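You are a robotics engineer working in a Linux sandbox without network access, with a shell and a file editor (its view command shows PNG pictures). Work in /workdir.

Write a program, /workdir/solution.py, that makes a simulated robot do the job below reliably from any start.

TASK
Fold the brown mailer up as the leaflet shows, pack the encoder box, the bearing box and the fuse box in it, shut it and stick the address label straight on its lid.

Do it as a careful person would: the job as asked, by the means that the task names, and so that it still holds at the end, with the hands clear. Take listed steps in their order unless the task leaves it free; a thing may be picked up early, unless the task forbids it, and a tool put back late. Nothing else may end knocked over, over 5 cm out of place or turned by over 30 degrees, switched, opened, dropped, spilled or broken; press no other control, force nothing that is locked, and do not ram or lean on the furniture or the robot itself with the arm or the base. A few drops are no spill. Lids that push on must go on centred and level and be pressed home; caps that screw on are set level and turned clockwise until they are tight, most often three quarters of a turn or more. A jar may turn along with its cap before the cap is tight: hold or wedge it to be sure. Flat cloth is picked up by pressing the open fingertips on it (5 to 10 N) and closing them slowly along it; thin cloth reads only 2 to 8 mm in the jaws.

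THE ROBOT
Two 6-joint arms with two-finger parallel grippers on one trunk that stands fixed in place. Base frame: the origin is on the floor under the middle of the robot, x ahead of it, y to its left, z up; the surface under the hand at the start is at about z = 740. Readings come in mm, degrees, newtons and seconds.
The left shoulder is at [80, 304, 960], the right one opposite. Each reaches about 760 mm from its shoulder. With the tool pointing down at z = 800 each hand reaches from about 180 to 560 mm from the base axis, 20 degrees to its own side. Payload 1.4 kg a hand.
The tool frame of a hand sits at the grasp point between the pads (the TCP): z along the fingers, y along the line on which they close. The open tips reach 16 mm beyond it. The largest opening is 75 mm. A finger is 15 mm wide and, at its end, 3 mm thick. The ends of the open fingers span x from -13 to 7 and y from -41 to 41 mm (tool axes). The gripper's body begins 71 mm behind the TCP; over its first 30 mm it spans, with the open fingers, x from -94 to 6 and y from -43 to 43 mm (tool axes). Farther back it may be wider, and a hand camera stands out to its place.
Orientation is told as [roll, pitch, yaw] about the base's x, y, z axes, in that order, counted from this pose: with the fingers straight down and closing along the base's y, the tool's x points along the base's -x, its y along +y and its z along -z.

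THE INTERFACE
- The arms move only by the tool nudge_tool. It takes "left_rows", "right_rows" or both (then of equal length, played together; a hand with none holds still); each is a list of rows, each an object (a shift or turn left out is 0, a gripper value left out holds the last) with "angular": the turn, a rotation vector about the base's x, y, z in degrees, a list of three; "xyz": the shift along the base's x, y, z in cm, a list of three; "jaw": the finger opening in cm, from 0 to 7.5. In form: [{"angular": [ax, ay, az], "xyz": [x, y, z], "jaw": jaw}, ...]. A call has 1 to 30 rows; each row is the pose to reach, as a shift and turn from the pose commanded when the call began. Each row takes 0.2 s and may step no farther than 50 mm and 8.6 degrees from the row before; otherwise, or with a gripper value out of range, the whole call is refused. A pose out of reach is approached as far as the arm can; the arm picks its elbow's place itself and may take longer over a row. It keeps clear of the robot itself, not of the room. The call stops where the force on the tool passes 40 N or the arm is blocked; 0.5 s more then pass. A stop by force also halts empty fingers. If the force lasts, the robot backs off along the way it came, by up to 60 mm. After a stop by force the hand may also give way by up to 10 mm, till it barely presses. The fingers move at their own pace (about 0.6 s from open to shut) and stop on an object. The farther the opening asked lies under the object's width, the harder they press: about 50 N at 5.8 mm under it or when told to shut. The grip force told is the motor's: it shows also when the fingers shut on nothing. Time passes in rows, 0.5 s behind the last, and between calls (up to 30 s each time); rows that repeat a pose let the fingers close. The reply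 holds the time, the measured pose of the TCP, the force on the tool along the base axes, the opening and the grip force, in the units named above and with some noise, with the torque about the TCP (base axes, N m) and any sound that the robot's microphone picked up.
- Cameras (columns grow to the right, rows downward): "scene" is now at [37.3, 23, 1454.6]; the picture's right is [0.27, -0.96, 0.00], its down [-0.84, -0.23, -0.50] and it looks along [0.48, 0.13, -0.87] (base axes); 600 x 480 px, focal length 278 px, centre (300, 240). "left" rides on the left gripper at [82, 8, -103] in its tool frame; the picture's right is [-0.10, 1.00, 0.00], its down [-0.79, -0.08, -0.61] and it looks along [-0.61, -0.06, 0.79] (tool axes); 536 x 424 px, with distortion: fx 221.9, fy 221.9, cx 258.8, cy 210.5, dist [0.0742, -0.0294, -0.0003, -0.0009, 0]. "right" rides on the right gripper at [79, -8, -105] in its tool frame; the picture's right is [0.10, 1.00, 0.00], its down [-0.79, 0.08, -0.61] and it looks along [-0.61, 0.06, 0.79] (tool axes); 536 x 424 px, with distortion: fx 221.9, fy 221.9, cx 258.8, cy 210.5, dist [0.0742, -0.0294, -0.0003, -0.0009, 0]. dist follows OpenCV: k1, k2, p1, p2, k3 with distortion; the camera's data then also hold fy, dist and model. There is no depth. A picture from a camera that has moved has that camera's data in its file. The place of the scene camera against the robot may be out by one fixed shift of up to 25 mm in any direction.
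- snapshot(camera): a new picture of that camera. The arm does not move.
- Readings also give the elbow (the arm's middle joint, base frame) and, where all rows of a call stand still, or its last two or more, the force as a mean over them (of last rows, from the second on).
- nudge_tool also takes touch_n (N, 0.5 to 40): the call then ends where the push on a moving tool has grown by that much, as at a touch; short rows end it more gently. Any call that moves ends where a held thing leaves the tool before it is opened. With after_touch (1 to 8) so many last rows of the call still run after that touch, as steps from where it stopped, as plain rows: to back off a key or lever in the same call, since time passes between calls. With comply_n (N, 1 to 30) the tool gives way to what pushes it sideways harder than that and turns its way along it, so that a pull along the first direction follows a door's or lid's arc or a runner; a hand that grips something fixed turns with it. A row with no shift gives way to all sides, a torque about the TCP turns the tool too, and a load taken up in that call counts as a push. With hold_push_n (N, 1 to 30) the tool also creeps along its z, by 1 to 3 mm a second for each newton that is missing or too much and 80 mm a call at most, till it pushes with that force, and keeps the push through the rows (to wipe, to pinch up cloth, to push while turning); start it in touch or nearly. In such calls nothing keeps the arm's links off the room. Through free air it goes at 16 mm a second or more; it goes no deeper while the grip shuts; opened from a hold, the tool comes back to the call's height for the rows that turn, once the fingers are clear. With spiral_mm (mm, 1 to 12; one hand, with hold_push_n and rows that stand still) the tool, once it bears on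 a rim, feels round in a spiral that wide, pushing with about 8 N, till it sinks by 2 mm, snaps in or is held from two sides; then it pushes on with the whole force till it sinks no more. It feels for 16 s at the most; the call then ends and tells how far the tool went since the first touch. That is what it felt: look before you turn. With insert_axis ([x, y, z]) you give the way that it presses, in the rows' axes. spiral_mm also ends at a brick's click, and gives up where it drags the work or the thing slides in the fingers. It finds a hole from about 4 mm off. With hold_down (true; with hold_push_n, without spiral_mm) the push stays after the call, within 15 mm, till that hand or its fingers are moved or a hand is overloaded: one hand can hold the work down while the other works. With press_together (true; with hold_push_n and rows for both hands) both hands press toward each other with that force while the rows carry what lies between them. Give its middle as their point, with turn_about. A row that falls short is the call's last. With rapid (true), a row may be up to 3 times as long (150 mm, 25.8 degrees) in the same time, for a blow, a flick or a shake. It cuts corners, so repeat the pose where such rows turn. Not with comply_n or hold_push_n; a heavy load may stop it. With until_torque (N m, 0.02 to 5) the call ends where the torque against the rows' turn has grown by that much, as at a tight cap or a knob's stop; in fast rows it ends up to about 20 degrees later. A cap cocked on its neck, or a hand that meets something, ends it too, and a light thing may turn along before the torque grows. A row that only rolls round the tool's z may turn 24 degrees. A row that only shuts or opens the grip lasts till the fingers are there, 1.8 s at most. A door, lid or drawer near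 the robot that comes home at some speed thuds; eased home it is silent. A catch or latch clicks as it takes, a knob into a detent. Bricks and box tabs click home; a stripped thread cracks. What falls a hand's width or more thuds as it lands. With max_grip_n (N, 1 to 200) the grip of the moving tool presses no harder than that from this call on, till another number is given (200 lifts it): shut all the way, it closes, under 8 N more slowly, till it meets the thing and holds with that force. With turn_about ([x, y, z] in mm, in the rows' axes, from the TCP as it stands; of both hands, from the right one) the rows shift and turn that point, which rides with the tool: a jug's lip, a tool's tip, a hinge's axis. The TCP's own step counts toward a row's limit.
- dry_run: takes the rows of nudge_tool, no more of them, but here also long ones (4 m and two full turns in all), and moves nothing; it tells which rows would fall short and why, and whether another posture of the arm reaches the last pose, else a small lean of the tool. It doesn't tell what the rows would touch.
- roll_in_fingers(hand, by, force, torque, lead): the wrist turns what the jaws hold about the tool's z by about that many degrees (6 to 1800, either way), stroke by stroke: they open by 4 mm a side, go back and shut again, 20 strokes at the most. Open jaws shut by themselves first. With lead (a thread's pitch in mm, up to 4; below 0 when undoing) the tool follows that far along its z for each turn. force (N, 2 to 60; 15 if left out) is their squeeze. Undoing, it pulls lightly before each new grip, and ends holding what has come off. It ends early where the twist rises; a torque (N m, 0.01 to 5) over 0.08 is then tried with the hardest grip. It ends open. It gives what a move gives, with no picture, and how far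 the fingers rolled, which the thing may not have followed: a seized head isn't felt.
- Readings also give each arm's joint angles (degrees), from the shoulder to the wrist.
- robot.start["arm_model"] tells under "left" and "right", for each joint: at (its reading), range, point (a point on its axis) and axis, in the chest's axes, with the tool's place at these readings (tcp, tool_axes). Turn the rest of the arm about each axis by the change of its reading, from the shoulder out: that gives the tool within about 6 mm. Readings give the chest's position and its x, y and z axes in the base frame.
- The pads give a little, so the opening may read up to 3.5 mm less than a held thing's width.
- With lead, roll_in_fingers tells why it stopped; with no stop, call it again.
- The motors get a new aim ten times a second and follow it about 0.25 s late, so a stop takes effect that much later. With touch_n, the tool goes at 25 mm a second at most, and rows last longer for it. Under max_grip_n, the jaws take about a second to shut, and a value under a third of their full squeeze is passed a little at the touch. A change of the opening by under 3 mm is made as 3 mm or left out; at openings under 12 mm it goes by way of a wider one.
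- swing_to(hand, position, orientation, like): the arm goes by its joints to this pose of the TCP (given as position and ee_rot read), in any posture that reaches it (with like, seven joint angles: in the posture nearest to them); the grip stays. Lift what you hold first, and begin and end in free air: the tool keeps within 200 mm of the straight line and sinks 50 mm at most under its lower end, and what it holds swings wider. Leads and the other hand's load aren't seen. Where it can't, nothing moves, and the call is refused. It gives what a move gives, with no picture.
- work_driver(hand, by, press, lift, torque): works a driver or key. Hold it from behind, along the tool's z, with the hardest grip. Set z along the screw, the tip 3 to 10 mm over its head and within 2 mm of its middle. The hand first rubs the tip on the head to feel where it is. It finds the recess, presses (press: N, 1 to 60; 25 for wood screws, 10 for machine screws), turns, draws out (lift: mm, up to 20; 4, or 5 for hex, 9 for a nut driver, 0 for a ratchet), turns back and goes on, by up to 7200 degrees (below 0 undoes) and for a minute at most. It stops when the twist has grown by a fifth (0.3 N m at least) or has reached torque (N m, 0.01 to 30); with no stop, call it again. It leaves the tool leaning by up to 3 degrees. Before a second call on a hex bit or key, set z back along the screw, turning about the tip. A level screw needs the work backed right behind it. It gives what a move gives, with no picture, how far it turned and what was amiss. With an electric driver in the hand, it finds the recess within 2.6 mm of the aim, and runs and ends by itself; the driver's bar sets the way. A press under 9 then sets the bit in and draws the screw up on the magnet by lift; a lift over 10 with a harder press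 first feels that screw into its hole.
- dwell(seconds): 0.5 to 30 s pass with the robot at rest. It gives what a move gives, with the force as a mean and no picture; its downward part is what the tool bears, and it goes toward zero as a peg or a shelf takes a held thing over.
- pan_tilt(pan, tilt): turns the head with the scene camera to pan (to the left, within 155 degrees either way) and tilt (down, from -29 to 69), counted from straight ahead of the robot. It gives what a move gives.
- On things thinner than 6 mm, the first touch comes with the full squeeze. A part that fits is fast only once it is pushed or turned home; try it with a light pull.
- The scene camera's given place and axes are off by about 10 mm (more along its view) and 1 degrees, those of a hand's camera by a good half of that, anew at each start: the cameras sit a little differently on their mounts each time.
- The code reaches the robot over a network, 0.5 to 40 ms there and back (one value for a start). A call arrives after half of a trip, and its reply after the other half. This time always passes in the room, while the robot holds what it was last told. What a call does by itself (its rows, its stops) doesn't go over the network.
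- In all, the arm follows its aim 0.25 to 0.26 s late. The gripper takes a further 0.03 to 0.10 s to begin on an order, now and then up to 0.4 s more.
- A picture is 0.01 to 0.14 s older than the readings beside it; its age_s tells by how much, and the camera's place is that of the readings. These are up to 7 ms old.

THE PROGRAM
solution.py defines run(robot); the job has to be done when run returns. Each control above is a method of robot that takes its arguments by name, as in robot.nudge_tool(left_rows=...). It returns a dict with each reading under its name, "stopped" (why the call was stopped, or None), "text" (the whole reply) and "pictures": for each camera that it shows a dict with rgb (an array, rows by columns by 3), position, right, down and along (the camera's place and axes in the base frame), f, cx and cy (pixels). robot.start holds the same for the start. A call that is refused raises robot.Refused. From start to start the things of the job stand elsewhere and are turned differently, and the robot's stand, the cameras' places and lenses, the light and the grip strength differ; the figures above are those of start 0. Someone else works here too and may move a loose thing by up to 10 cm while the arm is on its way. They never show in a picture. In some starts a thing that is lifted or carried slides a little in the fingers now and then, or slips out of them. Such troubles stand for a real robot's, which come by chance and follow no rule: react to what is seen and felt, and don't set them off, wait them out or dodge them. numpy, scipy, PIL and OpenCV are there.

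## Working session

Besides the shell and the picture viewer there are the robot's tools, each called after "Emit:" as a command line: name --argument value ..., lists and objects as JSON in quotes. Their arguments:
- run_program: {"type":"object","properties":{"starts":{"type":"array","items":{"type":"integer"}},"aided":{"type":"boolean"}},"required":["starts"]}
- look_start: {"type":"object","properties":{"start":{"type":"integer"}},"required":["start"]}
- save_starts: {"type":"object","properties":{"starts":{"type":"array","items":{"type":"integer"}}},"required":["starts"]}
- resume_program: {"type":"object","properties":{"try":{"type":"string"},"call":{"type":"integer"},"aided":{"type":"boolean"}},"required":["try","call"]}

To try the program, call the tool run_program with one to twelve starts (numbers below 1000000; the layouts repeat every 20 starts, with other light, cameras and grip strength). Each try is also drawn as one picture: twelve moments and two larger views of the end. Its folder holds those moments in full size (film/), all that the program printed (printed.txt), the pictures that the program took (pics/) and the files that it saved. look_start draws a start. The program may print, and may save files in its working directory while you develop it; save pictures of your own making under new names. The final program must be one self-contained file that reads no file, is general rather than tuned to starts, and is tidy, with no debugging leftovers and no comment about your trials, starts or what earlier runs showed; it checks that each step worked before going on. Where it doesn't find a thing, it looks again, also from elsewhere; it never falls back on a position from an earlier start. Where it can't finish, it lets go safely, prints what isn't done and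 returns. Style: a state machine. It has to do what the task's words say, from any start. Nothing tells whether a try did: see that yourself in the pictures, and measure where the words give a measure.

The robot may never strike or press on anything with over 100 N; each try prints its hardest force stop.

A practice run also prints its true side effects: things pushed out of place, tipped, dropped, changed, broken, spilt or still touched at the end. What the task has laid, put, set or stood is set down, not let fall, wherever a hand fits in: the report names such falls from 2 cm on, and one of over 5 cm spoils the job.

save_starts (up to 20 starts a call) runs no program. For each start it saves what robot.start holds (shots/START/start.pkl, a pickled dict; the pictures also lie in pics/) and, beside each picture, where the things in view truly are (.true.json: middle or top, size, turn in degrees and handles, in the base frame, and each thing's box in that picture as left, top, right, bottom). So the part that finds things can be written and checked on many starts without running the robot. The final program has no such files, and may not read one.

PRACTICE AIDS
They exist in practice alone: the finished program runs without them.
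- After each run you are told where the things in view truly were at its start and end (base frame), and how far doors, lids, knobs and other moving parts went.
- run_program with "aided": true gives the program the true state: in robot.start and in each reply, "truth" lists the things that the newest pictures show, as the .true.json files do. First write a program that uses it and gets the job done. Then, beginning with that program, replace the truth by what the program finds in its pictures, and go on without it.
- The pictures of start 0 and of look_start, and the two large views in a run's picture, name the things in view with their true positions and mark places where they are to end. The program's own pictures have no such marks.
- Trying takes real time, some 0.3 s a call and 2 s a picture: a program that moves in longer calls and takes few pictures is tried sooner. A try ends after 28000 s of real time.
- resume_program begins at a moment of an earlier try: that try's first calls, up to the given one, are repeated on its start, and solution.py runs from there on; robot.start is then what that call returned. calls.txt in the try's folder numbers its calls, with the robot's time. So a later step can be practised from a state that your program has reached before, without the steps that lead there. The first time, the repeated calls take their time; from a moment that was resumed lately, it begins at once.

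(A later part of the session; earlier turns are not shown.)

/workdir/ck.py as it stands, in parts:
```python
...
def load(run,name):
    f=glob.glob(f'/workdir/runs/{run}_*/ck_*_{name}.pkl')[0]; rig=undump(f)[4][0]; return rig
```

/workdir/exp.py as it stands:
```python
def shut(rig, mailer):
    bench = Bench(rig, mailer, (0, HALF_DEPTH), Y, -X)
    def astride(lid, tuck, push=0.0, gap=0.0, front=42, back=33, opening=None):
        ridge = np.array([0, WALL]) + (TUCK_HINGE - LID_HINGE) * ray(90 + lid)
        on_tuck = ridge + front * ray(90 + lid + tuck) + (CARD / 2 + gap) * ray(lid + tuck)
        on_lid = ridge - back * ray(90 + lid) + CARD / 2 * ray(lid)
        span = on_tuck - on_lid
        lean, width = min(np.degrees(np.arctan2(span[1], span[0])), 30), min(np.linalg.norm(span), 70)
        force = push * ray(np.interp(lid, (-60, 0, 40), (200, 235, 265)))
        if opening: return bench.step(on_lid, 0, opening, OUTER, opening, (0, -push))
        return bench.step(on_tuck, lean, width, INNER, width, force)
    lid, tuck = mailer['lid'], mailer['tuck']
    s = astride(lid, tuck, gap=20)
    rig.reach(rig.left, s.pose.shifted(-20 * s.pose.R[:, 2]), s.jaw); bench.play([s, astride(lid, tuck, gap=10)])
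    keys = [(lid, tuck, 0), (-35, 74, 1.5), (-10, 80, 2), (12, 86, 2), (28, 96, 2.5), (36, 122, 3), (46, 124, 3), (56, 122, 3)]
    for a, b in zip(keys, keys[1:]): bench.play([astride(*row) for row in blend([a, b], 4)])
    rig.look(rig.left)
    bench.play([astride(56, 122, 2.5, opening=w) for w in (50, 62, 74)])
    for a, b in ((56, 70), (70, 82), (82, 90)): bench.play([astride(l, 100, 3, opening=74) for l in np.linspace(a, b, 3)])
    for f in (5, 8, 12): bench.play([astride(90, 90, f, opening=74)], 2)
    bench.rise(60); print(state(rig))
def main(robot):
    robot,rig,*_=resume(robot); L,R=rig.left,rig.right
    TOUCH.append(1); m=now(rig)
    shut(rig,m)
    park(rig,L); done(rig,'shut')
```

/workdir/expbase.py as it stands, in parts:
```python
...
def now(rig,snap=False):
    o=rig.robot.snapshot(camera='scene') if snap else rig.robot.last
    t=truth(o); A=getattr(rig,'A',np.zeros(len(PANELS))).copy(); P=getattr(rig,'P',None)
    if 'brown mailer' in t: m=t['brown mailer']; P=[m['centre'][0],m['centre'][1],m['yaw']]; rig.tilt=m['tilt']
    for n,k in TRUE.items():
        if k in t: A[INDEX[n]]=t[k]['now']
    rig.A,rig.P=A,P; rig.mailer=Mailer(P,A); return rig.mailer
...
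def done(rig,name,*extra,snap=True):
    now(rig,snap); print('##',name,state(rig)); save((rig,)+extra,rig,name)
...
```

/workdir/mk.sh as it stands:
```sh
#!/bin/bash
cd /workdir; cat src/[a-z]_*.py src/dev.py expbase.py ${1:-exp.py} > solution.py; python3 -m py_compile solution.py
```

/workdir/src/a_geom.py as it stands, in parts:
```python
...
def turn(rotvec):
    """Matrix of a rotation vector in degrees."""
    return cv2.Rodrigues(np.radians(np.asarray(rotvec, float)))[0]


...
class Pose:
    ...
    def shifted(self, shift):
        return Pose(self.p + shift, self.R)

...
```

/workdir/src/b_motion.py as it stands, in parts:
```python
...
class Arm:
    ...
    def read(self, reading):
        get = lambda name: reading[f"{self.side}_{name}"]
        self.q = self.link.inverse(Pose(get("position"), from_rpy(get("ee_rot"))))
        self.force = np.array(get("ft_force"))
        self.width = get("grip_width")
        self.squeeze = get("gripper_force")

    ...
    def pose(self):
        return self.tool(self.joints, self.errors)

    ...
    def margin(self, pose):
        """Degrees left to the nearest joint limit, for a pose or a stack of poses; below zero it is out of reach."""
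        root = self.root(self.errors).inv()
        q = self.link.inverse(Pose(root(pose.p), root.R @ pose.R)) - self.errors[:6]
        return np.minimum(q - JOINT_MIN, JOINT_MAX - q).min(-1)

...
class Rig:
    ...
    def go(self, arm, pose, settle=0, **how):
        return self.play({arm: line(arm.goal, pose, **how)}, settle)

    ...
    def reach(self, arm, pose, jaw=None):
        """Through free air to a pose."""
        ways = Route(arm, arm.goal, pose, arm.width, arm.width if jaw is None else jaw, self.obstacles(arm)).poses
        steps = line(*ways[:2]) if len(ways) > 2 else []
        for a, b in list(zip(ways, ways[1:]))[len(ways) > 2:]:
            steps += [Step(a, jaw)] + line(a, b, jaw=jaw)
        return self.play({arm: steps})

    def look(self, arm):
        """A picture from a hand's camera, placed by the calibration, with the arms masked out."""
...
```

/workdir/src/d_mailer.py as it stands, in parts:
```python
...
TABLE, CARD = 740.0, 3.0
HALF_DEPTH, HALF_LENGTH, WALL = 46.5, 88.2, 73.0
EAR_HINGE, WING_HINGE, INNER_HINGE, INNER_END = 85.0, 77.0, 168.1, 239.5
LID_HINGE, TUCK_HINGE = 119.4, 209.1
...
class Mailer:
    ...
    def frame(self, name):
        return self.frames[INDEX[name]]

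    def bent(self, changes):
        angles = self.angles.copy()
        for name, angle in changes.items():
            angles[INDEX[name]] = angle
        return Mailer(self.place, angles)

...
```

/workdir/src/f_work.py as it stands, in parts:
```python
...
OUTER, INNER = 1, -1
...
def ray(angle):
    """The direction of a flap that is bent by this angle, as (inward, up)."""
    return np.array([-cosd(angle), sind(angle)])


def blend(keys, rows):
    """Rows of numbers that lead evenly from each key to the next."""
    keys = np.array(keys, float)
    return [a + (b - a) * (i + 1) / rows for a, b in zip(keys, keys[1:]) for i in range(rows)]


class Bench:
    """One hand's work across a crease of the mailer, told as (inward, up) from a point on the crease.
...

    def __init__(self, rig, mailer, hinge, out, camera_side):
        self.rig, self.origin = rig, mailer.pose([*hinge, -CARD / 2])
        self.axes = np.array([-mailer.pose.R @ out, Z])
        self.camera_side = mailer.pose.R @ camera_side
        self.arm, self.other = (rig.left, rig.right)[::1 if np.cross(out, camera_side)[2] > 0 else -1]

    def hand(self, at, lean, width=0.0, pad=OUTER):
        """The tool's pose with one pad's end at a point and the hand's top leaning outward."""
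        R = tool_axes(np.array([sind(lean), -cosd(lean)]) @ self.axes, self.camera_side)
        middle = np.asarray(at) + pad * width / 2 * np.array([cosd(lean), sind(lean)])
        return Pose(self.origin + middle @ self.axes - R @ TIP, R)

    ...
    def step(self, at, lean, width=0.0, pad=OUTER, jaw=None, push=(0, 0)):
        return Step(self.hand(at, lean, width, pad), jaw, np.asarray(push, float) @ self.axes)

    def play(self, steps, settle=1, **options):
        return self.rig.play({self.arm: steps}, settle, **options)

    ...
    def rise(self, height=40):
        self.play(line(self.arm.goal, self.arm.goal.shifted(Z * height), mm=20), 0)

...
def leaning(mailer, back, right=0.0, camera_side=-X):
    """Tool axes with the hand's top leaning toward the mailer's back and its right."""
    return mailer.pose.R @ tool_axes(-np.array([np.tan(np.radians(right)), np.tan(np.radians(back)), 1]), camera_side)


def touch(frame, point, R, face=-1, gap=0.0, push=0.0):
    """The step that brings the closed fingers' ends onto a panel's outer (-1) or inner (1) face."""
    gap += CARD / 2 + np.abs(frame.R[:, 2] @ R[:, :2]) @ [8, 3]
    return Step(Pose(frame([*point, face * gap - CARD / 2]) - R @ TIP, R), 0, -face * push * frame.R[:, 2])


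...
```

Emit:
resume_program --try "138_start4" --call 337 --aided true

```text
start 4: the program ran to its end; ended at 630 s after 0 calls; force stops 0; side effects: none; picture: runs/139_start4/film.png
truly, at the start (base frame, mm): brown mailer middle [381.0, 39.0, 741.0], turned -94.0 degrees; encoder box middle [578.0, 373.0, 748.0], turned 28.0 degrees; brown mailer inside top [385.0, 39.0, 743.0], turned -94.0 degrees; bearing box middle [576.0, 457.0, 748.0], turned 180.0 degrees; fuse box middle [517.0, 258.0, 748.0], turned -120.0 degrees; address label middle [377.0, -287.0, 815.0], turned -67.0 degrees; label feeder middle [420.0, -268.0, 777.0], turned -67.0 degrees; brown mailer right inner wall middle [368.0, -165.0, 741.0], turned to -0.0 degrees (shut 90.0, open 0.0); brown mailer right wall top middle [371.0, -126.0, 741.0], turned to -0.0 degrees (shut 90.0, open 0.0); brown mailer right outer wall middle [373.0, -86.0, 741.0], turned to -0.0 degrees (shut 90.0, open 0.0); brown mailer right front ear middle [293.0, -61.0, 741.0], turned to -0.0 degrees (shut 90.0, open 0.0); brown mailer right back ear middle [456.0, -71.0, 741.0], turned to 0.0 degrees (shut 90.0, open 0.0); brown mailer left inner wall middle [394.0, 242.0, 741.0], turned to -0.0 degrees (shut 90.0, open 0.0); brown mailer right lid wing middle [537.0, -74.0, 741.0], turned to 0.0 degrees (shut 90.0, open 0.0)
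truly, at the end (base frame, mm): brown mailer middle [378.0, 55.0, 741.0], turned -50.0 degrees; encoder box middle [383.0, 54.0, 751.0], turned -50.0 degrees; brown mailer inside top [381.0, 58.0, 743.0], turned -50.0 degrees; bearing box middle [383.0, 53.0, 767.0], turned 130.0 degrees; fuse box middle [383.0, 52.0, 783.0], turned 130.0 degrees; address label middle [377.0, -287.0, 815.0], turned -67.0 degrees; label feeder middle [420.0, -268.0, 777.0], turned -67.0 degrees; brown mailer left lid wing middle [389.0, 159.0, 857.0], turned to 98.7 degrees (shut 90.0, open 0.0); brown mailer left wall top middle [323.0, 120.0, 815.0], turned to 88.6 degrees (shut 90.0, open 0.0); brown mailer tuck flap middle [476.0, 137.0, 887.0], turned to 64.3 degrees (shut 90.0, open 0.0); brown mailer left outer wall middle [321.0, 123.0, 778.0], turned to 89.6 degrees (shut 90.0, open 0.0); brown mailer lid middle [446.0, 112.0, 835.0], turned to -62.2 degrees (shut 90.0, open 0.0); brown mailer back wall middle [414.0, 85.0, 778.0], turned to 88.7 degrees (shut 90.0, open 0.0); brown mailer right lid wing middle [486.0, 43.0, 857.0], turned to 85.8 degrees (shut 90.0, open 0.0); brown mailer front wall middle [342.0, 25.0, 778.0], turned to 89.1 degrees (shut 90.0, open 0.0); brown mailer right front ear middle [412.0, -27.0, 777.0], turned to 89.4 degrees (shut 90.0, open 0.0)
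truly, parts that move: brown mailer right inner wall turns from 90 (shut) to 0 (open) degrees: -0 at the start, -0 to 90.8 on the way, 90.7 at the end; brown mailer right wall top turns from 90 (shut) to 0 (open) degrees: -0 at the start, -0 to 88.8 on the way, 88.8 at the end; brown mailer right outer wall turns from 90 (shut) to 0 (open) degrees: -0 at the start, -0 to 89.6 on the way, 89.6 at the end; brown mailer right front ear turns from 90 (shut) to 0 (open) degrees: -0 at the start, -0 to 89.4 on the way, 89.4 at the end; brown mailer right back ear turns from 90 (shut) to 0 (open) degrees: 0 at the start, 0 to 0 on the way, 0 at the end; brown mailer left inner wall turns from 90 (shut) to 0 (open) degrees: -0 at the start, -0 to -0 on the way, -0 at the end; brown mailer right lid wing turns from 90 (shut) to 0 (open) degrees: 0 at the start, 0 to 91.4 on the way, 85.8 at the end; brown mailer left lid wing turns from 90 (shut) to 0 (open) degrees: 98.7 at the start, 98.7 to 98.7 on the way, 98.7 at the end
restored /workdir/runs/138_start4/ck_337_packed.pkl 0.4
OUT OF REACH reach left -80.6 [527.3 179.  912.8] [  9.3  74.6 -65.6 115.5  66.3 -43. ]
aborted
```

```bash
cd /workdir && cat ck.py && python3 - <<'EOF'
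s=open('src/f_work.py').read()
s=s.replace('''    def __init__(self, rig, mailer, hinge, out, camera_side):
        self.rig, self.origin = rig, mailer.pose([*hinge, -CARD / 2])''','''    def __init__(self, rig, mailer, hinge, out, camera_side, tilt=0.0):
        self.rig, self.origin, self.tilt = rig, mailer.pose([*hinge, -CARD / 2]), tilt''')
s=s.replace('''@ self.axes, self.camera_side)
        middle''','''@ self.axes, self.camera_side) @ turn(-Y * self.tilt)
        middle''')
open('src/f_work.py','w').write(s)
EOF
./mk.sh; cat > t12.py <<'EOF'
from ck import *
rig=load('138','packed')[0]; m=rig.mailer; L=rig.left
for tilt in (0,15,25,35):
  for u in (0,-30):
    b=Bench(rig,m,(u,HALF_DEPTH),Y,-X,tilt); o=[]
    for lid,tuck,lean in ((-62,64,20),(-35,74,25),(-10,80,30),(12,86,28),(36,122,0),(56,122,-20)):
        ridge = np.array([0, WALL]) + (TUCK_HINGE - LID_HINGE) * ray(90 + lid); at=ridge+42*ray(90+lid+tuck)
        P=b.hand(at,lean,60,INNER); o.append(round(L.margin(P)))
    print(tilt,u,o,P.R[:,2]@m.pose.R)
EOF
python3 t12.py
```

```text
from vt import *
def load(run,name):
    f=glob.glob(f'/workdir/runs/{run}_*/ck_*_{name}.pkl')[0]; rig=undump(f)[4][0]; return rigTraceback (most recent call last):
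  File "/workdir/t12.py", line 2, in <module>
    rig=load('138','packed')[0]; m=rig.mailer; L=rig.left
        ~~~~~~~~~~~~~~~~~~~~^^^
TypeError: 'Rig' object is not subscriptable
```

```bash
cd /workdir && sed -i "s/load('138','packed')\[0\]/load('138','packed')/" t12.py && python3 t12.py
```

```text
0 0 [-41, -30, -26, -10, 17, 26] [-0.   0.3 -0.9]
0 -30 [-23, -27, -17, -2, 22, 31] [-0.   0.3 -0.9]
15 0 [-12, -2, 7, 19, 41, 51] [ 0.3  0.3 -0.9]
15 -30 [2, 4, 10, 22, 44, 54] [ 0.3  0.3 -0.9]
25 0 [17, 18, 25, 36, 57, 61] [ 0.4  0.3 -0.9]
25 -30 [20, 21, 26, 38, 59, 53] [ 0.4  0.3 -0.9]
35 0 [35, 37, 43, 49, 56, 49] [ 0.6  0.3 -0.8]
35 -30 [36, 37, 43, 48, 49, 42] [ 0.6  0.3 -0.8]
```

```bash
cd /workdir && sed -i 's/(0, HALF_DEPTH), Y, -X)/(0, HALF_DEPTH), Y, -X, 22)/; s/\[1\], span\[0\])), 30)/[1], span[0])), np.interp(lid, (-60, -10), (20, 30)))/' exp.py && ./mk.sh
```

```text
(no output)
```

Emit:
resume_program --try "138_start4" --call 337 --aided true

```text
start 4: the program ran to its end; ended at 630 s after 0 calls; force stops 0; side effects: none; picture: runs/140_start4/film.png
truly, at the start (base frame, mm): brown mailer middle [381.0, 39.0, 741.0], turned -94.0 degrees; encoder box middle [578.0, 373.0, 748.0], turned 28.0 degrees; brown mailer inside top [385.0, 39.0, 743.0], turned -94.0 degrees; bearing box middle [576.0, 457.0, 748.0], turned 180.0 degrees; fuse box middle [517.0, 258.0, 748.0], turned -120.0 degrees; address label middle [377.0, -287.0, 815.0], turned -67.0 degrees; label feeder middle [420.0, -268.0, 777.0], turned -67.0 degrees; brown mailer right inner wall middle [368.0, -165.0, 741.0], turned to -0.0 degrees (shut 90.0, open 0.0); brown mailer right wall top middle [371.0, -126.0, 741.0], turned to -0.0 degrees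 (shut 90.0, open 0.0); brown mailer right outer wall middle [373.0, -86.0, 741.0], turned to -0.0 degrees (shut 90.0, open 0.0); brown mailer right front ear middle [293.0, -61.0, 741.0], turned to -0.0 degrees (shut 90.0, open 0.0); brown mailer right back ear middle [456.0, -71.0, 741.0], turned to 0.0 degrees (shut 90.0, open 0.0); brown mailer left inner wall middle [394.0, 242.0, 741.0], turned to -0.0 degrees (shut 90.0, open 0.0); brown mailer right lid wing middle [537.0, -74.0, 741.0], turned to 0.0 degrees (shut 90.0, open 0.0)
truly, at the end (base frame, mm): brown mailer middle [378.0, 55.0, 741.0], turned -50.0 degrees; encoder box middle [383.0, 54.0, 751.0], turned -50.0 degrees; brown mailer inside top [381.0, 58.0, 743.0], turned -50.0 degrees; bearing box middle [383.0, 53.0, 767.0], turned 130.0 degrees; fuse box middle [383.0, 52.0, 783.0], turned 130.0 degrees; address label middle [377.0, -287.0, 815.0], turned -67.0 degrees; label feeder middle [420.0, -268.0, 777.0], turned -67.0 degrees; brown mailer left lid wing middle [389.0, 159.0, 857.0], turned to 98.7 degrees (shut 90.0, open 0.0); brown mailer left wall top middle [323.0, 120.0, 815.0], turned to 88.6 degrees (shut 90.0, open 0.0); brown mailer tuck flap middle [476.0, 137.0, 887.0], turned to 64.3 degrees (shut 90.0, open 0.0); brown mailer left outer wall middle [321.0, 123.0, 778.0], turned to 89.6 degrees (shut 90.0, open 0.0); brown mailer lid middle [446.0, 112.0, 835.0], turned to -62.2 degrees (shut 90.0, open 0.0); brown mailer back wall middle [414.0, 85.0, 778.0], turned to 88.7 degrees (shut 90.0, open 0.0); brown mailer right lid wing middle [486.0, 43.0, 857.0], turned to 85.8 degrees (shut 90.0, open 0.0); brown mailer front wall middle [342.0, 25.0, 778.0], turned to 89.1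 degrees (shut 90.0, open 0.0); brown mailer right front ear middle [412.0, -27.0, 777.0], turned to 89.4 degrees (shut 90.0, open 0.0)
truly, parts that move: brown mailer right inner wall turns from 90 (shut) to 0 (open) degrees: -0 at the start, -0 to -0 on the way, -0 at the end; brown mailer right wall top turns from 90 (shut) to 0 (open) degrees: -0 at the start, -0 to -0 on the way, -0 at the end; brown mailer right outer wall turns from 90 (shut) to 0 (open) degrees: -0 at the start, -0 to -0 on the way, -0 at the end; brown mailer right front ear turns from 90 (shut) to 0 (open) degrees: -0 at the start, -0 to 89.4 on the way, 89.4 at the end; brown mailer right back ear turns from 90 (shut) to 0 (open) degrees: 0 at the start, 0 to 0 on the way, 0 at the end; brown mailer left inner wall turns from 90 (shut) to 0 (open) degrees: -0 at the start, -0 to -0 on the way, -0 at the end; brown mailer right lid wing turns from 90 (shut) to 0 (open) degrees: 0 at the start, 0 to 85.8 on the way, 85.8 at the end; brown mailer left lid wing turns from 90 (shut) to 0 (open) degrees: 98.7 at the start, 98.7 to 98.7 on the way, 98.7 at the end
restored /workdir/runs/138_start4/ck_337_packed.pkl 0.4
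OUT OF REACH reach left -6.6 [515.6 186.9 918.8] [  6.1  65.1  20.   94.7  59.7 -37.2]
aborted
```

```bash
cd /workdir && sed -i 's/Y, -X, 22)/Y, -X, 28)/; s/s.pose.shifted(-20 \* s.pose.R\[:, 2\])/s.pose/' exp.py && ./mk.sh
```

```text
(no output)
```

Emit:
resume_program --try "138_start4" --call 337 --aided true

```text
start 4: the program ran to its end; ended at 661 s after 20 calls; force stops 0; side effects: none; picture: runs/141_start4/film.png
truly, at the start (base frame, mm): brown mailer middle [381.0, 39.0, 741.0], turned -94.0 degrees; encoder box middle [578.0, 373.0, 748.0], turned 28.0 degrees; brown mailer inside top [385.0, 39.0, 743.0], turned -94.0 degrees; bearing box middle [576.0, 457.0, 748.0], turned 180.0 degrees; fuse box middle [517.0, 258.0, 748.0], turned -120.0 degrees; address label middle [377.0, -287.0, 815.0], turned -67.0 degrees; label feeder middle [420.0, -268.0, 777.0], turned -67.0 degrees; brown mailer right inner wall middle [368.0, -165.0, 741.0], turned to -0.0 degrees (shut 90.0, open 0.0); brown mailer right wall top middle [371.0, -126.0, 741.0], turned to -0.0 degrees (shut 90.0, open 0.0); brown mailer right outer wall middle [373.0, -86.0, 741.0], turned to -0.0 degrees (shut 90.0, open 0.0); brown mailer right front ear middle [293.0, -61.0, 741.0], turned to -0.0 degrees (shut 90.0, open 0.0); brown mailer right back ear middle [456.0, -71.0, 741.0], turned to 0.0 degrees (shut 90.0, open 0.0); brown mailer left inner wall middle [394.0, 242.0, 741.0], turned to -0.0 degrees (shut 90.0, open 0.0); brown mailer right lid wing middle [537.0, -74.0, 741.0], turned to 0.0 degrees (shut 90.0, open 0.0)
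truly, at the end (base frame, mm): brown mailer middle [384.0, 58.0, 741.0], turned -47.0 degrees; encoder box middle [388.0, 56.0, 751.0], turned -48.0 degrees; brown mailer inside top [386.0, 61.0, 743.0], turned -47.0 degrees; bearing box middle [389.0, 56.0, 767.0], turned 133.0 degrees; fuse box middle [388.0, 55.0, 783.0], turned 133.0 degrees; address label middle [377.0, -287.0, 815.0], turned -67.0 degrees; label feeder middle [420.0, -268.0, 777.0], turned -67.0 degrees; brown mailer left wall top middle [326.0, 121.0, 815.0], turned to 89.0 degrees (shut 90.0, open 0.0); brown mailer left lid wing middle [331.0, 109.0, 826.0], turned to 98.6 degrees (shut 90.0, open 0.0); brown mailer left outer wall middle [324.0, 123.0, 778.0], turned to 89.6 degrees (shut 90.0, open 0.0); brown mailer left front ear middle [307.0, 103.0, 776.0], turned to 89.4 degrees (shut 90.0, open 0.0); brown mailer lid middle [393.0, 67.0, 846.0], turned to 44.9 degrees (shut 90.0, open 0.0); brown mailer back wall middle [417.0, 89.0, 778.0], turned to 91.0 degrees (shut 90.0, open 0.0); brown mailer tuck flap middle [345.0, 23.0, 871.0], turned to 54.7 degrees (shut 90.0, open 0.0); brown mailer front wall middle [350.0, 27.0, 778.0], turned to 91.0 degrees (shut 90.0, open 0.0); brown mailer right front ear middle [422.0, -22.0, 776.0], turned to 89.4 degrees (shut 90.0, open 0.0)
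truly, parts that move: brown mailer right inner wall turns from 90 (shut) to 0 (open) degrees: -0 at the start, -0 to 90.7 on the way, 90.4 at the end; brown mailer right wall top turns from 90 (shut) to 0 (open) degrees: -0 at the start, -0 to 89 on the way, 89 at the end; brown mailer right outer wall turns from 90 (shut) to 0 (open) degrees: -0 at the start, -0 to -0 on the way, -0 at the end; brown mailer right front ear turns from 90 (shut) to 0 (open) degrees: -0 at the start, -0 to 89.4 on the way, 89.4 at the end; brown mailer right back ear turns from 90 (shut) to 0 (open) degrees: 0 at the start, 0 to 0 on the way, 0 at the end; brown mailer left inner wall turns from 90 (shut) to 0 (open) degrees: -0 at the start, -0 to -0 on the way, -0 at the end; brown mailer right lid wing turns from 90 (shut) to 0 (open) degrees: 0 at the start, 0 to 89.1 on the way, 89.1 at the end; brown mailer left lid wing turns from 90 (shut) to 0 (open) degrees: 98.7 at the start, 98.6 to 98.7 on the way, 98.6 at the end
restored /workdir/runs/138_start4/ck_337_packed.pkl 0.4
[339] shut: l[ -0.1 170.1 143. ] e[-0.1  1.4 -0.8] w70 M[378.  55. -50.]  |l  |r 
[340] shut: l[ -0.4  99.2 163.4] e[-0.3 -1.5 -2. ] w61 M[378.  55. -50.] B=90 Lid=-33 T=77 |l f-:T1@[9,-36,15] |r 
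[341] shut: l[ -1.   45.5 157.3] e[-0.8 -3.3 -3.4] w61 M[378.  55. -50.] Lid=-5 T=80 |l f-:T0@[4,-31,18] |r 
[342] shut: l[ -2.4   6.4 138.5] e[-2.2 -4.4 -2.6] w56 M[378.  55. -50.] Lid=18 T=82 |l f-:T-1@[8,-28,16] f+:Lid0@[8,29,18] |r 
[343] shut: l[ -4.  -13.7 121.5] e[-3.5 -9.5 -3.8] w54 M[377.  54. -50.] Lid=38 T=83 Rw=88 |l f-:T1@[5,-25,16] f+:Lid2@[1,24,19] |r 
[344] shut: l[ -3.1 -27.7 105.3] e[ -3.3 -13.3  -6.4] w40 M[385.  61. -51.] B=91 Lid=56 T=92 |l f-:T1@[6,-17,16] f+:Lid1@[2,17,18] |r 
[345] shut: l[ -1.9 -32.8  93.9] e[ -2.5 -11.4  -8. ] w39 M[386.  62. -51.] Lid=64 |l f-:T1@[9,-21,19] f+:Lid0@[8,18,16] |r 
[346] shut: l[ -2.5 -36.   84.4] e[-2.5 -8.8 -7.3] w39 M[387.  62. -51.] F=91 Lid=71 T=90 |l f-:T0@[8,-21,18] f+:Lid-0@[8,19,17] |r 
[348] shut: l[ -2.5 -38.5  99.6] e[-3.4 12.  -4.8] w75 M[388.  66. -49.] Lid=59 T=68 |l f+:Lid-0@[8,39,17] |r 
[349] shut: l[ -3.  -44.   89.6] e[-3.  11.2 -2.6] w75 M[387.  64. -49.] Lid=72 |l f+:Lid1@[7,40,18] |r 
[350] shut: l[ -2.8 -47.4  79.5] e[-2.6  9.6 -1.3] w75 M[386.  63. -49.] Lid=83 |l f+:Lid-0@[7,36,17] |r 
[351] shut: l[ -2.8 -47.4  77.5] e[-2.6 10.4  4.5] w75 M[386.  63. -49.] Lid=85 T=56 |l f+:Lid0@[8,41,18] |r 
[352] shut: l[ -2.6 -47.3  77.7] e[-2.5 10.4  4.7] w75 M[386.  63. -49.]  |l f+:Lid0@[8,36,17] |r 
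[353] shut: l[ -2.3 -47.2  77.5] e[-2.2 10.5  4.5] w75 M[386.  63. -49.] T=54 |l f+:Lid0@[8,41,18] |r 
[354] shut: l[ -1.7 -46.7  77.4] e[-1.7 11.   4.4] w75 M[386.  63. -49.] T=50 |l f+:Lid1@[9,40,18] |r 
M[384.  58. -47.] F=91 B=91 Lid=45 T=55 Lo=90 Lt=89 Li=91 Lfe=89 Lbe=89 Lw=99 Ro=90 Rt=89 Ri=90 Rfe=89 Rbe=89 Rw=89
## shut M[384.  58. -47.] F=91 B=91 Lid=45 T=55 Lo=90 Lt=89 Li=91 Lfe=89 Lbe=89 Lw=99 Ro=90 Rt=89 Ri=90 Rfe=89 Rbe=89 Rw=89
== checkpoint shut: call 357 t=660.5
```

```bash
cd /workdir && python3 - <<'EOF'
s=open('exp.py').read()
s=s.replace("force = push * ray(np.interp(lid, (-60, 0, 40), (200, 235, 265)))","force = push * ray(180 + lid + tuck) if alone else push * ray(180 + lid)")
s=s.replace("push=0.0, gap=0.0, front=42, back=33,","push=0.0, alone=1, gap=0.0, front=44, back=36,")
s=s.replace("np.interp(lid, (-60, -10), (20, 30))), min(np.linalg.norm(span), 70)","np.interp(lid, (-60, -10), (20, 36))), min(np.linalg.norm(span) + 25 * alone, 70)")
s=s.replace("keys = [(lid, tuck, 0), (-35, 74, 1.5), (-10, 80, 2), (12, 86, 2), (28, 96, 2.5), (36, 122, 3), (46, 124, 3), (56, 122, 3)]",
"keys = [(lid, tuck, 0, 1), (-35, 74, 1.5, 1), (-20, 90, 2.5, 1), (-12, 108, 3, 1), (-8, 120, 3.5, 1), (-4, 122, 2, 0), (15, 122, .7, 0), (36, 122, .7, 0), (46, 122, .7, 0), (56, 122, .7, 0)]")
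s=s.replace("force = push * ray(180 + lid + tuck) if alone else push * ray(180 + lid)","force = push * ray(180 + lid + tuck * alone)")
s=s.replace("astride(56, 122, 2.5, opening=w)","astride(56, 122, 1, opening=w)").replace("astride(l, 100, 3, opening=74)","astride(l, 100, 1.5, opening=74)")
open('exp.py','w').write(s)
EOF
./mk.sh
```

```text
(no output)
```

Emit:
resume_program --try "138_start4" --call 337 --aided true

```text
start 4: the program ran to its end; ended at 665 s after 23 calls; force stops 0; side effects: none; picture: runs/142_start4/film.png
truly, at the start (base frame, mm): brown mailer middle [381.0, 39.0, 741.0], turned -94.0 degrees; encoder box middle [578.0, 373.0, 748.0], turned 28.0 degrees; brown mailer inside top [385.0, 39.0, 743.0], turned -94.0 degrees; bearing box middle [576.0, 457.0, 748.0], turned 180.0 degrees; fuse box middle [517.0, 258.0, 748.0], turned -120.0 degrees; address label middle [377.0, -287.0, 815.0], turned -67.0 degrees; label feeder middle [420.0, -268.0, 777.0], turned -67.0 degrees; brown mailer right inner wall middle [368.0, -165.0, 741.0], turned to -0.0 degrees (shut 90.0, open 0.0); brown mailer right wall top middle [371.0, -126.0, 741.0], turned to -0.0 degrees (shut 90.0, open 0.0); brown mailer right outer wall middle [373.0, -86.0, 741.0], turned to -0.0 degrees (shut 90.0, open 0.0); brown mailer right front ear middle [293.0, -61.0, 741.0], turned to -0.0 degrees (shut 90.0, open 0.0); brown mailer right back ear middle [456.0, -71.0, 741.0], turned to 0.0 degrees (shut 90.0, open 0.0); brown mailer left inner wall middle [394.0, 242.0, 741.0], turned to -0.0 degrees (shut 90.0, open 0.0); brown mailer right lid wing middle [537.0, -74.0, 741.0], turned to 0.0 degrees (shut 90.0, open 0.0)
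truly, at the end (base frame, mm): brown mailer middle [378.0, 50.0, 741.0], turned -49.0 degrees; encoder box middle [383.0, 49.0, 751.0], turned -49.0 degrees; brown mailer inside top [381.0, 53.0, 743.0], turned -49.0 degrees; bearing box middle [383.0, 48.0, 767.0], turned 131.0 degrees; fuse box middle [384.0, 47.0, 783.0], turned 131.0 degrees; address label middle [377.0, -287.0, 815.0], turned -67.0 degrees; label feeder middle [420.0, -268.0, 777.0], turned -67.0 degrees; brown mailer left wall top middle [322.0, 114.0, 815.0], turned to 89.3 degrees (shut 90.0, open 0.0); brown mailer left lid wing middle [327.0, 103.0, 827.0], turned to 98.6 degrees (shut 90.0, open 0.0); brown mailer left outer wall middle [320.0, 117.0, 778.0], turned to 89.6 degrees (shut 90.0, open 0.0); brown mailer left front ear middle [303.0, 97.0, 776.0], turned to 89.4 degrees (shut 90.0, open 0.0); brown mailer lid middle [388.0, 59.0, 847.0], turned to 43.2 degrees (shut 90.0, open 0.0); brown mailer back wall middle [413.0, 80.0, 778.0], turned to 91.0 degrees (shut 90.0, open 0.0); brown mailer tuck flap middle [341.0, 17.0, 872.0], turned to 57.4 degrees (shut 90.0, open 0.0); brown mailer front wall middle [343.0, 20.0, 778.0], turned to 91.0 degrees (shut 90.0, open 0.0); brown mailer right front ear middle [415.0, -31.0, 776.0], turned to 89.4 degrees (shut 90.0, open 0.0)
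truly, parts that move: brown mailer right inner wall turns from 90 (shut) to 0 (open) degrees: -0 at the start, -0 to 90.7 on the way, 90.5 at the end; brown mailer right wall top turns from 90 (shut) to 0 (open) degrees: -0 at the start, -0 to 89.2 on the way, 89.2 at the end; brown mailer right outer wall turns from 90 (shut) to 0 (open) degrees: -0 at the start, -0 to 89.6 on the way, 89.6 at the end; brown mailer right front ear turns from 90 (shut) to 0 (open) degrees: -0 at the start, -0 to 89.4 on the way, 89.4 at the end; brown mailer right back ear turns from 90 (shut) to 0 (open) degrees: 0 at the start, 0 to 0 on the way, 0 at the end; brown mailer left inner wall turns from 90 (shut) to 0 (open) degrees: -0 at the start, -0 to -0 on the way, -0 at the end; brown mailer right lid wing turns from 90 (shut) to 0 (open) degrees: 0 at the start, 0 to 89.1 on the way, 89.1 at the end; brown mailer left lid wing turns from 90 (shut) to 0 (open) degrees: 98.7 at the start, 98.6 to 98.7 on the way, 98.6 at the end
restored /workdir/runs/138_start4/ck_337_packed.pkl 0.4
[339] shut: l[ -0.6 169.6 144. ] e[-0.6  0.9 -1.8] w70 M[378.  55. -50.]  |l  |r 
[340] shut: l[ -0.7 101.9 160.9] e[-1.1 -1.2 -2.7] w70 M[377.  55. -50.] B=90 Lid=-34 T=79 |l f-:T1@[5,-38,18] |r 
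[341] shut: l[ -0.8  66.2 149.5] e[-1.3 -0.3 -3.7] w70 M[377.  55. -50.] Lid=-18 T=94 |l f-:T1@[5,-37,18] |r 
[342] shut: l[ -0.4  52.4 133.1] e[-1.2  1.8 -2.7] w71 M[377.  55. -50.] Lid=-10 T=114 |l f-:T2@[6,-35,19] |r 
[343] shut: l[ -0.7  46.1 132.9] e[-1.4 -1.9  3.8] w68 M[377.  55. -50.] Lid=-5 |l f-:T1@[5,-35,18] |r 
call cut short: stopped in row 5 (left hand): the held thing left the tool; the commanded pose is now the measured one []
[345] shut: l[ -0.4  23.  136.4] e[-0.9 -9.6  2.9] w41 M[377.  55. -50.] Lid=7 T=113 |l f-:T1@[5,-20,18] f+:Lid1@[-1,18,18] |r 
[346] shut: l[ -0.9   3.2 127.8] e[ -1.3 -11.4   2.3] w41 M[376.  54. -50.] Lid=24 T=112 Rw=87 |l f-:T0@[9,-20,16] f+:Lid-0@[4,20,17] |r 
[347] shut: l[  0.1 -15.3 110.6] e[  1.4 -10.7   0.9] w41 M[379.  54. -50.] Lid=45 T=110 Rw=88 |l f-:T1@[6,-20,19] f+:Lid1@[6,20,19] |r 
[348] shut: l[  0.7 -18.1 108.7] e[ 3.3 -6.4  8.2] w41 M[381.  54. -49.] Lid=46 T=111 |l f-:T1@[5,-18,16] f+:Lid-0@[6,19,17] |r 
[349] shut: l[  2.2 -24.7  93.8] e[ 5.4 -7.9  3.5] w41 M[382.  54. -49.] Lid=59 T=110 |l f-:T-0@[7,-19,16] f+:Lid-0@[7,19,16] |r 
[351] shut: l[ -2.9 -22.7 102. ] e[ 0.4 11.5 -0.9] w74 M[381.  53. -50.] B=91 Lid=45 T=87 |l f-:T0@[3,-35,18] f+:Lid0@[6,38,18] |r 
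[352] shut: l[ -3.1 -30.4  94.3] e[0.5 8.9 3. ] w74 M[380.  52. -50.] Lid=61 T=68 |l f+:Lid1@[7,39,19] |r 
[353] shut: l[ -2.9 -34.4  83.6] e[0.6 8.1 3.1] w74 M[380.  52. -50.] Lid=76 |l f+:Lid0@[7,39,18] |r 
[354] shut: l[ -2.9 -35.6  78.9] e[0.6 7.6 5.9] w74 M[380.  52. -50.] Lid=83 T=63 |l f+:Lid0@[7,39,18] |r 
[355] shut: l[ -2.6 -35.5  78.4] e[0.9 7.7 5.3] w74 M[380.  52. -50.] F=90 Lid=84 T=59 |l f+:Lid0@[8,39,18] |r 
[356] shut: l[ -2.1 -35.1  77.9] e[1.3 8.1 4.9] w74 M[380.  52. -50.] Lid=85 T=56 |l f+:Lid0@[8,39,18] |r 
[357] shut: l[ -1.8 -35.3  77.7] e[1.7 7.9 4.7] w74 M[380.  52. -50.] F=91 T=53 |l f+:Lid1@[9,39,18] |r 
M[378.  50. -49.] F=91 B=91 Lid=43 T=57 Lo=90 Lt=89 Li=91 Lfe=89 Lbe=89 Lw=99 Ro=90 Rt=89 Ri=90 Rfe=89 Rbe=89 Rw=89
## shut M[378.  50. -49.] F=91 B=91 Lid=43 T=57 Lo=90 Lt=89 Li=91 Lfe=89 Lbe=89 Lw=99 Ro=90 Rt=89 Ri=90 Rfe=89 Rbe=89 Rw=89
== checkpoint shut: call 360 t=664.5
```

```bash
cd /workdir && python3 - <<'EOF'
s=open('exp.py').read()
s=s.replace("def main(robot):",'''def ease_wing(rig, m, s, to):
    def on(a, gap=0, push=0):
        return touch(m.bent({("wing", s): a}).frame(("wing", s)), (s*(WING_HINGE+48), LID_HINGE+50), leaning(m, -10, -15), 1, gap, push)
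    a=m["wing", s]; rig.reach(rig.left, on(a, 15).pose.shifted(40*Z), 0); rig.go(rig.left, on(a, 15).pose, mm=15)
    for t in to:
        rig.play({rig.left: [on(a, 5)]+[on(x, push=.6) for x in np.linspace(a, t, 4)]}, 2); rig.play({rig.left: [on(a, 8)]}, 3)
        if now(rig)["wing", s] < 93: break
    rig.go(rig.left, rig.left.goal.shifted(40*Z))
def main(robot):''')
s=s.replace("    shut(rig,m)","    ease_wing(rig,m,-1,(88,84,80,76,72)); done(rig,'eased'); m=now(rig)\n    shut(rig,m)")
s=s.replace("(15, 122, .7, 0), (36, 122, .7, 0), (46, 122, .7, 0), (56, 122, .7, 0)","(15, 124, 0, 0), (36, 124, 0, 0), (46, 124, .3, 0), (56, 124, .3, 0)").replace("(-4, 122, 2, 0)","(-4, 124, .3, 0)")
open('exp.py','w').write(s)
EOF
./mk.sh
```

```text
(no output)
```

Emit:
resume_program --try "138_start4" --call 337 --aided true

```text
start 4: the program ran to its end; ended at 672 s after 28 calls; force stops 0; side effects: none; picture: runs/143_start4/film.png
truly, at the start (base frame, mm): brown mailer middle [381.0, 39.0, 741.0], turned -94.0 degrees; encoder box middle [578.0, 373.0, 748.0], turned 28.0 degrees; brown mailer inside top [385.0, 39.0, 743.0], turned -94.0 degrees; bearing box middle [576.0, 457.0, 748.0], turned 180.0 degrees; fuse box middle [517.0, 258.0, 748.0], turned -120.0 degrees; address label middle [377.0, -287.0, 815.0], turned -67.0 degrees; label feeder middle [420.0, -268.0, 777.0], turned -67.0 degrees; brown mailer right inner wall middle [368.0, -165.0, 741.0], turned to -0.0 degrees (shut 90.0, open 0.0); brown mailer right wall top middle [371.0, -126.0, 741.0], turned to -0.0 degrees (shut 90.0, open 0.0); brown mailer right outer wall middle [373.0, -86.0, 741.0], turned to -0.0 degrees (shut 90.0, open 0.0); brown mailer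 right front ear middle [293.0, -61.0, 741.0], turned to -0.0 degrees (shut 90.0, open 0.0); brown mailer right back ear middle [456.0, -71.0, 741.0], turned to 0.0 degrees (shut 90.0, open 0.0); brown mailer left inner wall middle [394.0, 242.0, 741.0], turned to -0.0 degrees (shut 90.0, open 0.0); brown mailer right lid wing middle [537.0, -74.0, 741.0], turned to 0.0 degrees (shut 90.0, open 0.0)
truly, at the end (base frame, mm): brown mailer middle [373.0, 51.0, 741.0], turned -49.0 degrees; encoder box middle [379.0, 50.0, 751.0], turned -49.0 degrees; brown mailer inside top [376.0, 54.0, 743.0], turned -49.0 degrees; bearing box middle [379.0, 50.0, 767.0], turned 132.0 degrees; fuse box middle [379.0, 49.0, 783.0], turned 131.0 degrees; address label middle [377.0, -287.0, 815.0], turned -67.0 degrees; label feeder middle [420.0, -268.0, 777.0], turned -67.0 degrees; brown mailer left wall top middle [317.0, 115.0, 815.0], turned to 88.8 degrees (shut 90.0, open 0.0); brown mailer left lid wing middle [319.0, 107.0, 828.0], turned to 89.1 degrees (shut 90.0, open 0.0); brown mailer left outer wall middle [315.0, 118.0, 778.0], turned to 89.6 degrees (shut 90.0, open 0.0); brown mailer left front ear middle [298.0, 98.0, 776.0], turned to 89.4 degrees (shut 90.0, open 0.0); brown mailer lid middle [384.0, 61.0, 847.0], turned to 42.8 degrees (shut 90.0, open 0.0); brown mailer back wall middle [408.0, 82.0, 778.0], turned to 91.0 degrees (shut 90.0, open 0.0); brown mailer tuck flap middle [337.0, 19.0, 871.0], turned to 59.7 degrees (shut 90.0, open 0.0); brown mailer front wall middle [339.0, 21.0, 778.0], turned to 90.9 degrees (shut 90.0, open 0.0); brown mailer right front ear middle [410.0, -29.0, 776.0], turned to 89.4 degrees (shut 90.0, open 0.0)
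truly, parts that move: brown mailer right inner wall turns from 90 (shut) to 0 (open) degrees: -0 at the start, -0 to 90.7 on the way, 90.6 at the end; brown mailer right wall top turns from 90 (shut) to 0 (open) degrees: -0 at the start, -0 to 88.9 on the way, 88.9 at the end; brown mailer right outer wall turns from 90 (shut) to 0 (open) degrees: -0 at the start, -0 to -0 on the way, -0 at the end; brown mailer right front ear turns from 90 (shut) to 0 (open) degrees: -0 at the start, -0 to 89.4 on the way, 89.4 at the end; brown mailer right back ear turns from 90 (shut) to 0 (open) degrees: 0 at the start, 0 to 0 on the way, 0 at the end; brown mailer left inner wall turns from 90 (shut) to 0 (open) degrees: -0 at the start, -0 to -0 on the way, -0 at the end; brown mailer right lid wing turns from 90 (shut) to 0 (open) degrees: 0 at the start, 0 to 89.1 on the way, 89.1 at the end; brown mailer left lid wing turns from 90 (shut) to 0 (open) degrees: 98.7 at the start, 86.6 to 98.7 on the way, 89.1 at the end
  55. -50.]  |l  |r 
[342] ease_wing: l[-48.7  73.9 176.8] e[4.  0.8 2.8] w0 M[378.  55. -50.]  |l  |r 
## eased M[378.  55. -50.] F=89 B=89 Lid=-62 T=64 Lo=90 Lt=89 Li=91 Lfe=89 Lbe=89 Lw=87 Ro=90 Rt=89 Ri=91 Rfe=89 Rbe=89 Rw=86
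== checkpoint eased: call 343 t=638.6
[345] shut: l[ -0.4 169.1 145.3] e[-0.4  0.8 -0.8] w70 M[378.  55. -50.]  |l  |r 
[346] shut: l[ -1.2 100.7 160.4] e[-1.  -1.6 -3.2] w70 M[378.  55. -50.] B=90 Lid=-33 T=78 |l f-:T0@[9,-39,15] |r 
[347] shut: l[ -1.4  64.6 149.4] e[-1.3 -1.1 -3.9] w70 M[378.  55. -50.] Lid=-17 T=94 |l f-:T1@[4,-33,17] |r 
[348] shut: l[ -1.1  53.4 134.6] e[-1.2  3.5 -1.2] w70 M[378.  55. -50.] Lid=-10 T=113 |l f-:T1@[4,-32,17] |r 
[349] shut: l[ -1.6  51.1 128.3] e[-1.6  3.6 -0.6] w68 M[378.  55. -50.] Lid=-6 T=124 |l f-:T1@[-2,-32,18] |r 
[350] shut: l[ -1.2  31.1 133.6] e[-1.2 -1.6  0.9] w41 M[378.  55. -50.] Lid=-4 |l f-:T1@[9,-20,17] f+:Lid-0@[8,20,15] |r 
[351] shut: l[ -1.4  12.8 127.1] e[-0.5 -2.6  2.2] w41 M[377.  53. -50.] Lid=14 T=123 |l f-:T1@[9,-21,17] f+:Lid0@[-2,19,17] |r 
[352] shut: l[ -1.2  -5.8 112.4] e[-0.4 -4.3  2.9] w41 M[377.  53. -50.] Lid=35 Lw=88 Rw=88 |l f-:T1@[8,-18,15] f+:Lid0@[3,19,16] |r 
[353] shut: l[ -0.6 -12.6 102.9] e[ 0.8 -4.5  2.7] w41 M[378.  53. -50.] Lid=46 |l f-:T1@[8,-18,15] f+:Lid0@[4,19,16] |r 
[354] shut: l[ -0.7 -17.3  92.4] e[ 1.3 -4.3  2.2] w41 M[379.  53. -50.] Lid=56 |l f-:T1@[8,-18,15] f+:Lid0@[4,19,16] |r 
[356] shut: l[ -2.5 -19.6 103.2] e[ 1.  13.3  0.4] w72 M[380.  52. -50.] B=91 Lid=43 T=91 |l f-:T0@[3,-34,18] f+:Lid-0@[7,36,17] |r 
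[357] shut: l[ -2.6 -27.2  96.2] e[ 1.6 10.6  4.8] w72 M[379.  51. -49.] Lid=58 T=73 |l f-:T1@[8,-36,18] f+:Lid1@[8,36,18] |r 
[358] shut: l[ -2.6 -32.2  85.2] e[1.7 8.7 4.6] w72 M[379.  51. -49.] Lid=74 T=71 |l f+:Lid0@[8,37,18] |r 
[359] shut: l[ -2.7 -33.6  79.6] e[1.6 8.2 6.5] w72 M[379.  51. -49.] Lid=82 T=66 |l f+:Lid-0@[8,37,17] |r 
[360] shut: l[ -2.2 -33.3  78.3] e[2.  8.4 5.2] w72 M[379.  51. -49.] F=90 Lid=84 T=59 |l f+:Lid-0@[8,37,17] |r 
[361] shut: l[ -1.7 -32.8  78.4] e[2.5 8.9 5.2] w72 M[379.  51. -49.] T=57 |l f+:Lid1@[9,36,18] |r 
[362] shut: l[ -1.3 -32.6  78.1] e[2.9 9.1 4.9] w72 M[379.  51. -49.] Lid=85 T=55 |l f+:Lid1@[10,36,17] |r 
M[373.  51. -49.] F=91 B=91 Lid=43 T=60 Lo=90 Lt=89 Li=91 Lfe=89 Lbe=89 Lw=89 Ro=90 Rt=89 Ri=91 Rfe=89 Rbe=89 Rw=89
## shut M[373.  51. -49.] F=91 B=91 Lid=43 T=60 Lo=90 Lt=89 Li=91 Lfe=89 Lbe=89 Lw=89 Ro=90 Rt=89 Ri=91 Rfe=89 Rbe=89 Rw=89
== checkpoint shut: call 365 t=671.8
```

```bash
cd /workdir && python3 - <<'EOF'
s=open('exp.py').read()
s=s.replace("if opening: return bench.step(on_lid, 0, opening, OUTER, opening, (0, -push))","if opening: return bench.step(on_lid, opening[0], opening[1], OUTER, opening[1], push * ray(180 + lid))")
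a=s.index("    rig.look(rig.left)\n    bench.play([astride(56"); b=s.index("    bench.rise(60)")
s=s[:a]+'''    keys = [(60, .5, -26, 42), (63, 2, -20, 50), (67, 2.5, -10, 62), (74, 2.5, 0, 74), (84, 3, 0, 74), (90, 4, 0, 74)]
    for a, b in zip(keys, keys[1:]): bench.play([astride(l, 100, f, opening=(lean, w)) for l, f, lean, w in blend([a, b], 3)])
    for f in (8, 12): bench.play([astride(90, 90, f, opening=(0, 74))], 2)
'''+s[b:]
s=s.replace("(46, 124, .3, 0), (56, 124, .3, 0)]","(48, 124, .3, 0), (60, 122, .5, 0)]")
s=s.replace("    ease_wing(rig,m,-1,(88,84,80,76,72)); done(rig,'eased'); m=now(rig)\n","")
s=s.replace("front=44, back=36","front=40, back=36")
open('exp.py','w').write(s)
EOF
./mk.sh; grep ease_wing runs/143_start4/printed.txt
```

```text
[339] ease_wing: l[-47.3  72.6 132.3] e[-1.1 -0.7 -0.6] w0 M[378.  55. -50.]  |l  |r 
[340] ease_wing: l[-68.4  72.1 136.8] e[ 1.   0.7 -0.1] w0 M[378.  55. -50.] Lw=87 |l f-:Lw0@[9,-2,-3] f+:Lw-0@[8,3,-4] |r 
[341] ease_wing: l[-55.7  71.2 132.3] e[-2.6 -1.6 -1.5] w0 M[378.  55. -50.]  |l  |r 
[342] ease_wing: l[-48.7  73.9 176.8] e[4.  0.8 2.8] w0 M[378.  55. -50.]  |l  |r 
```

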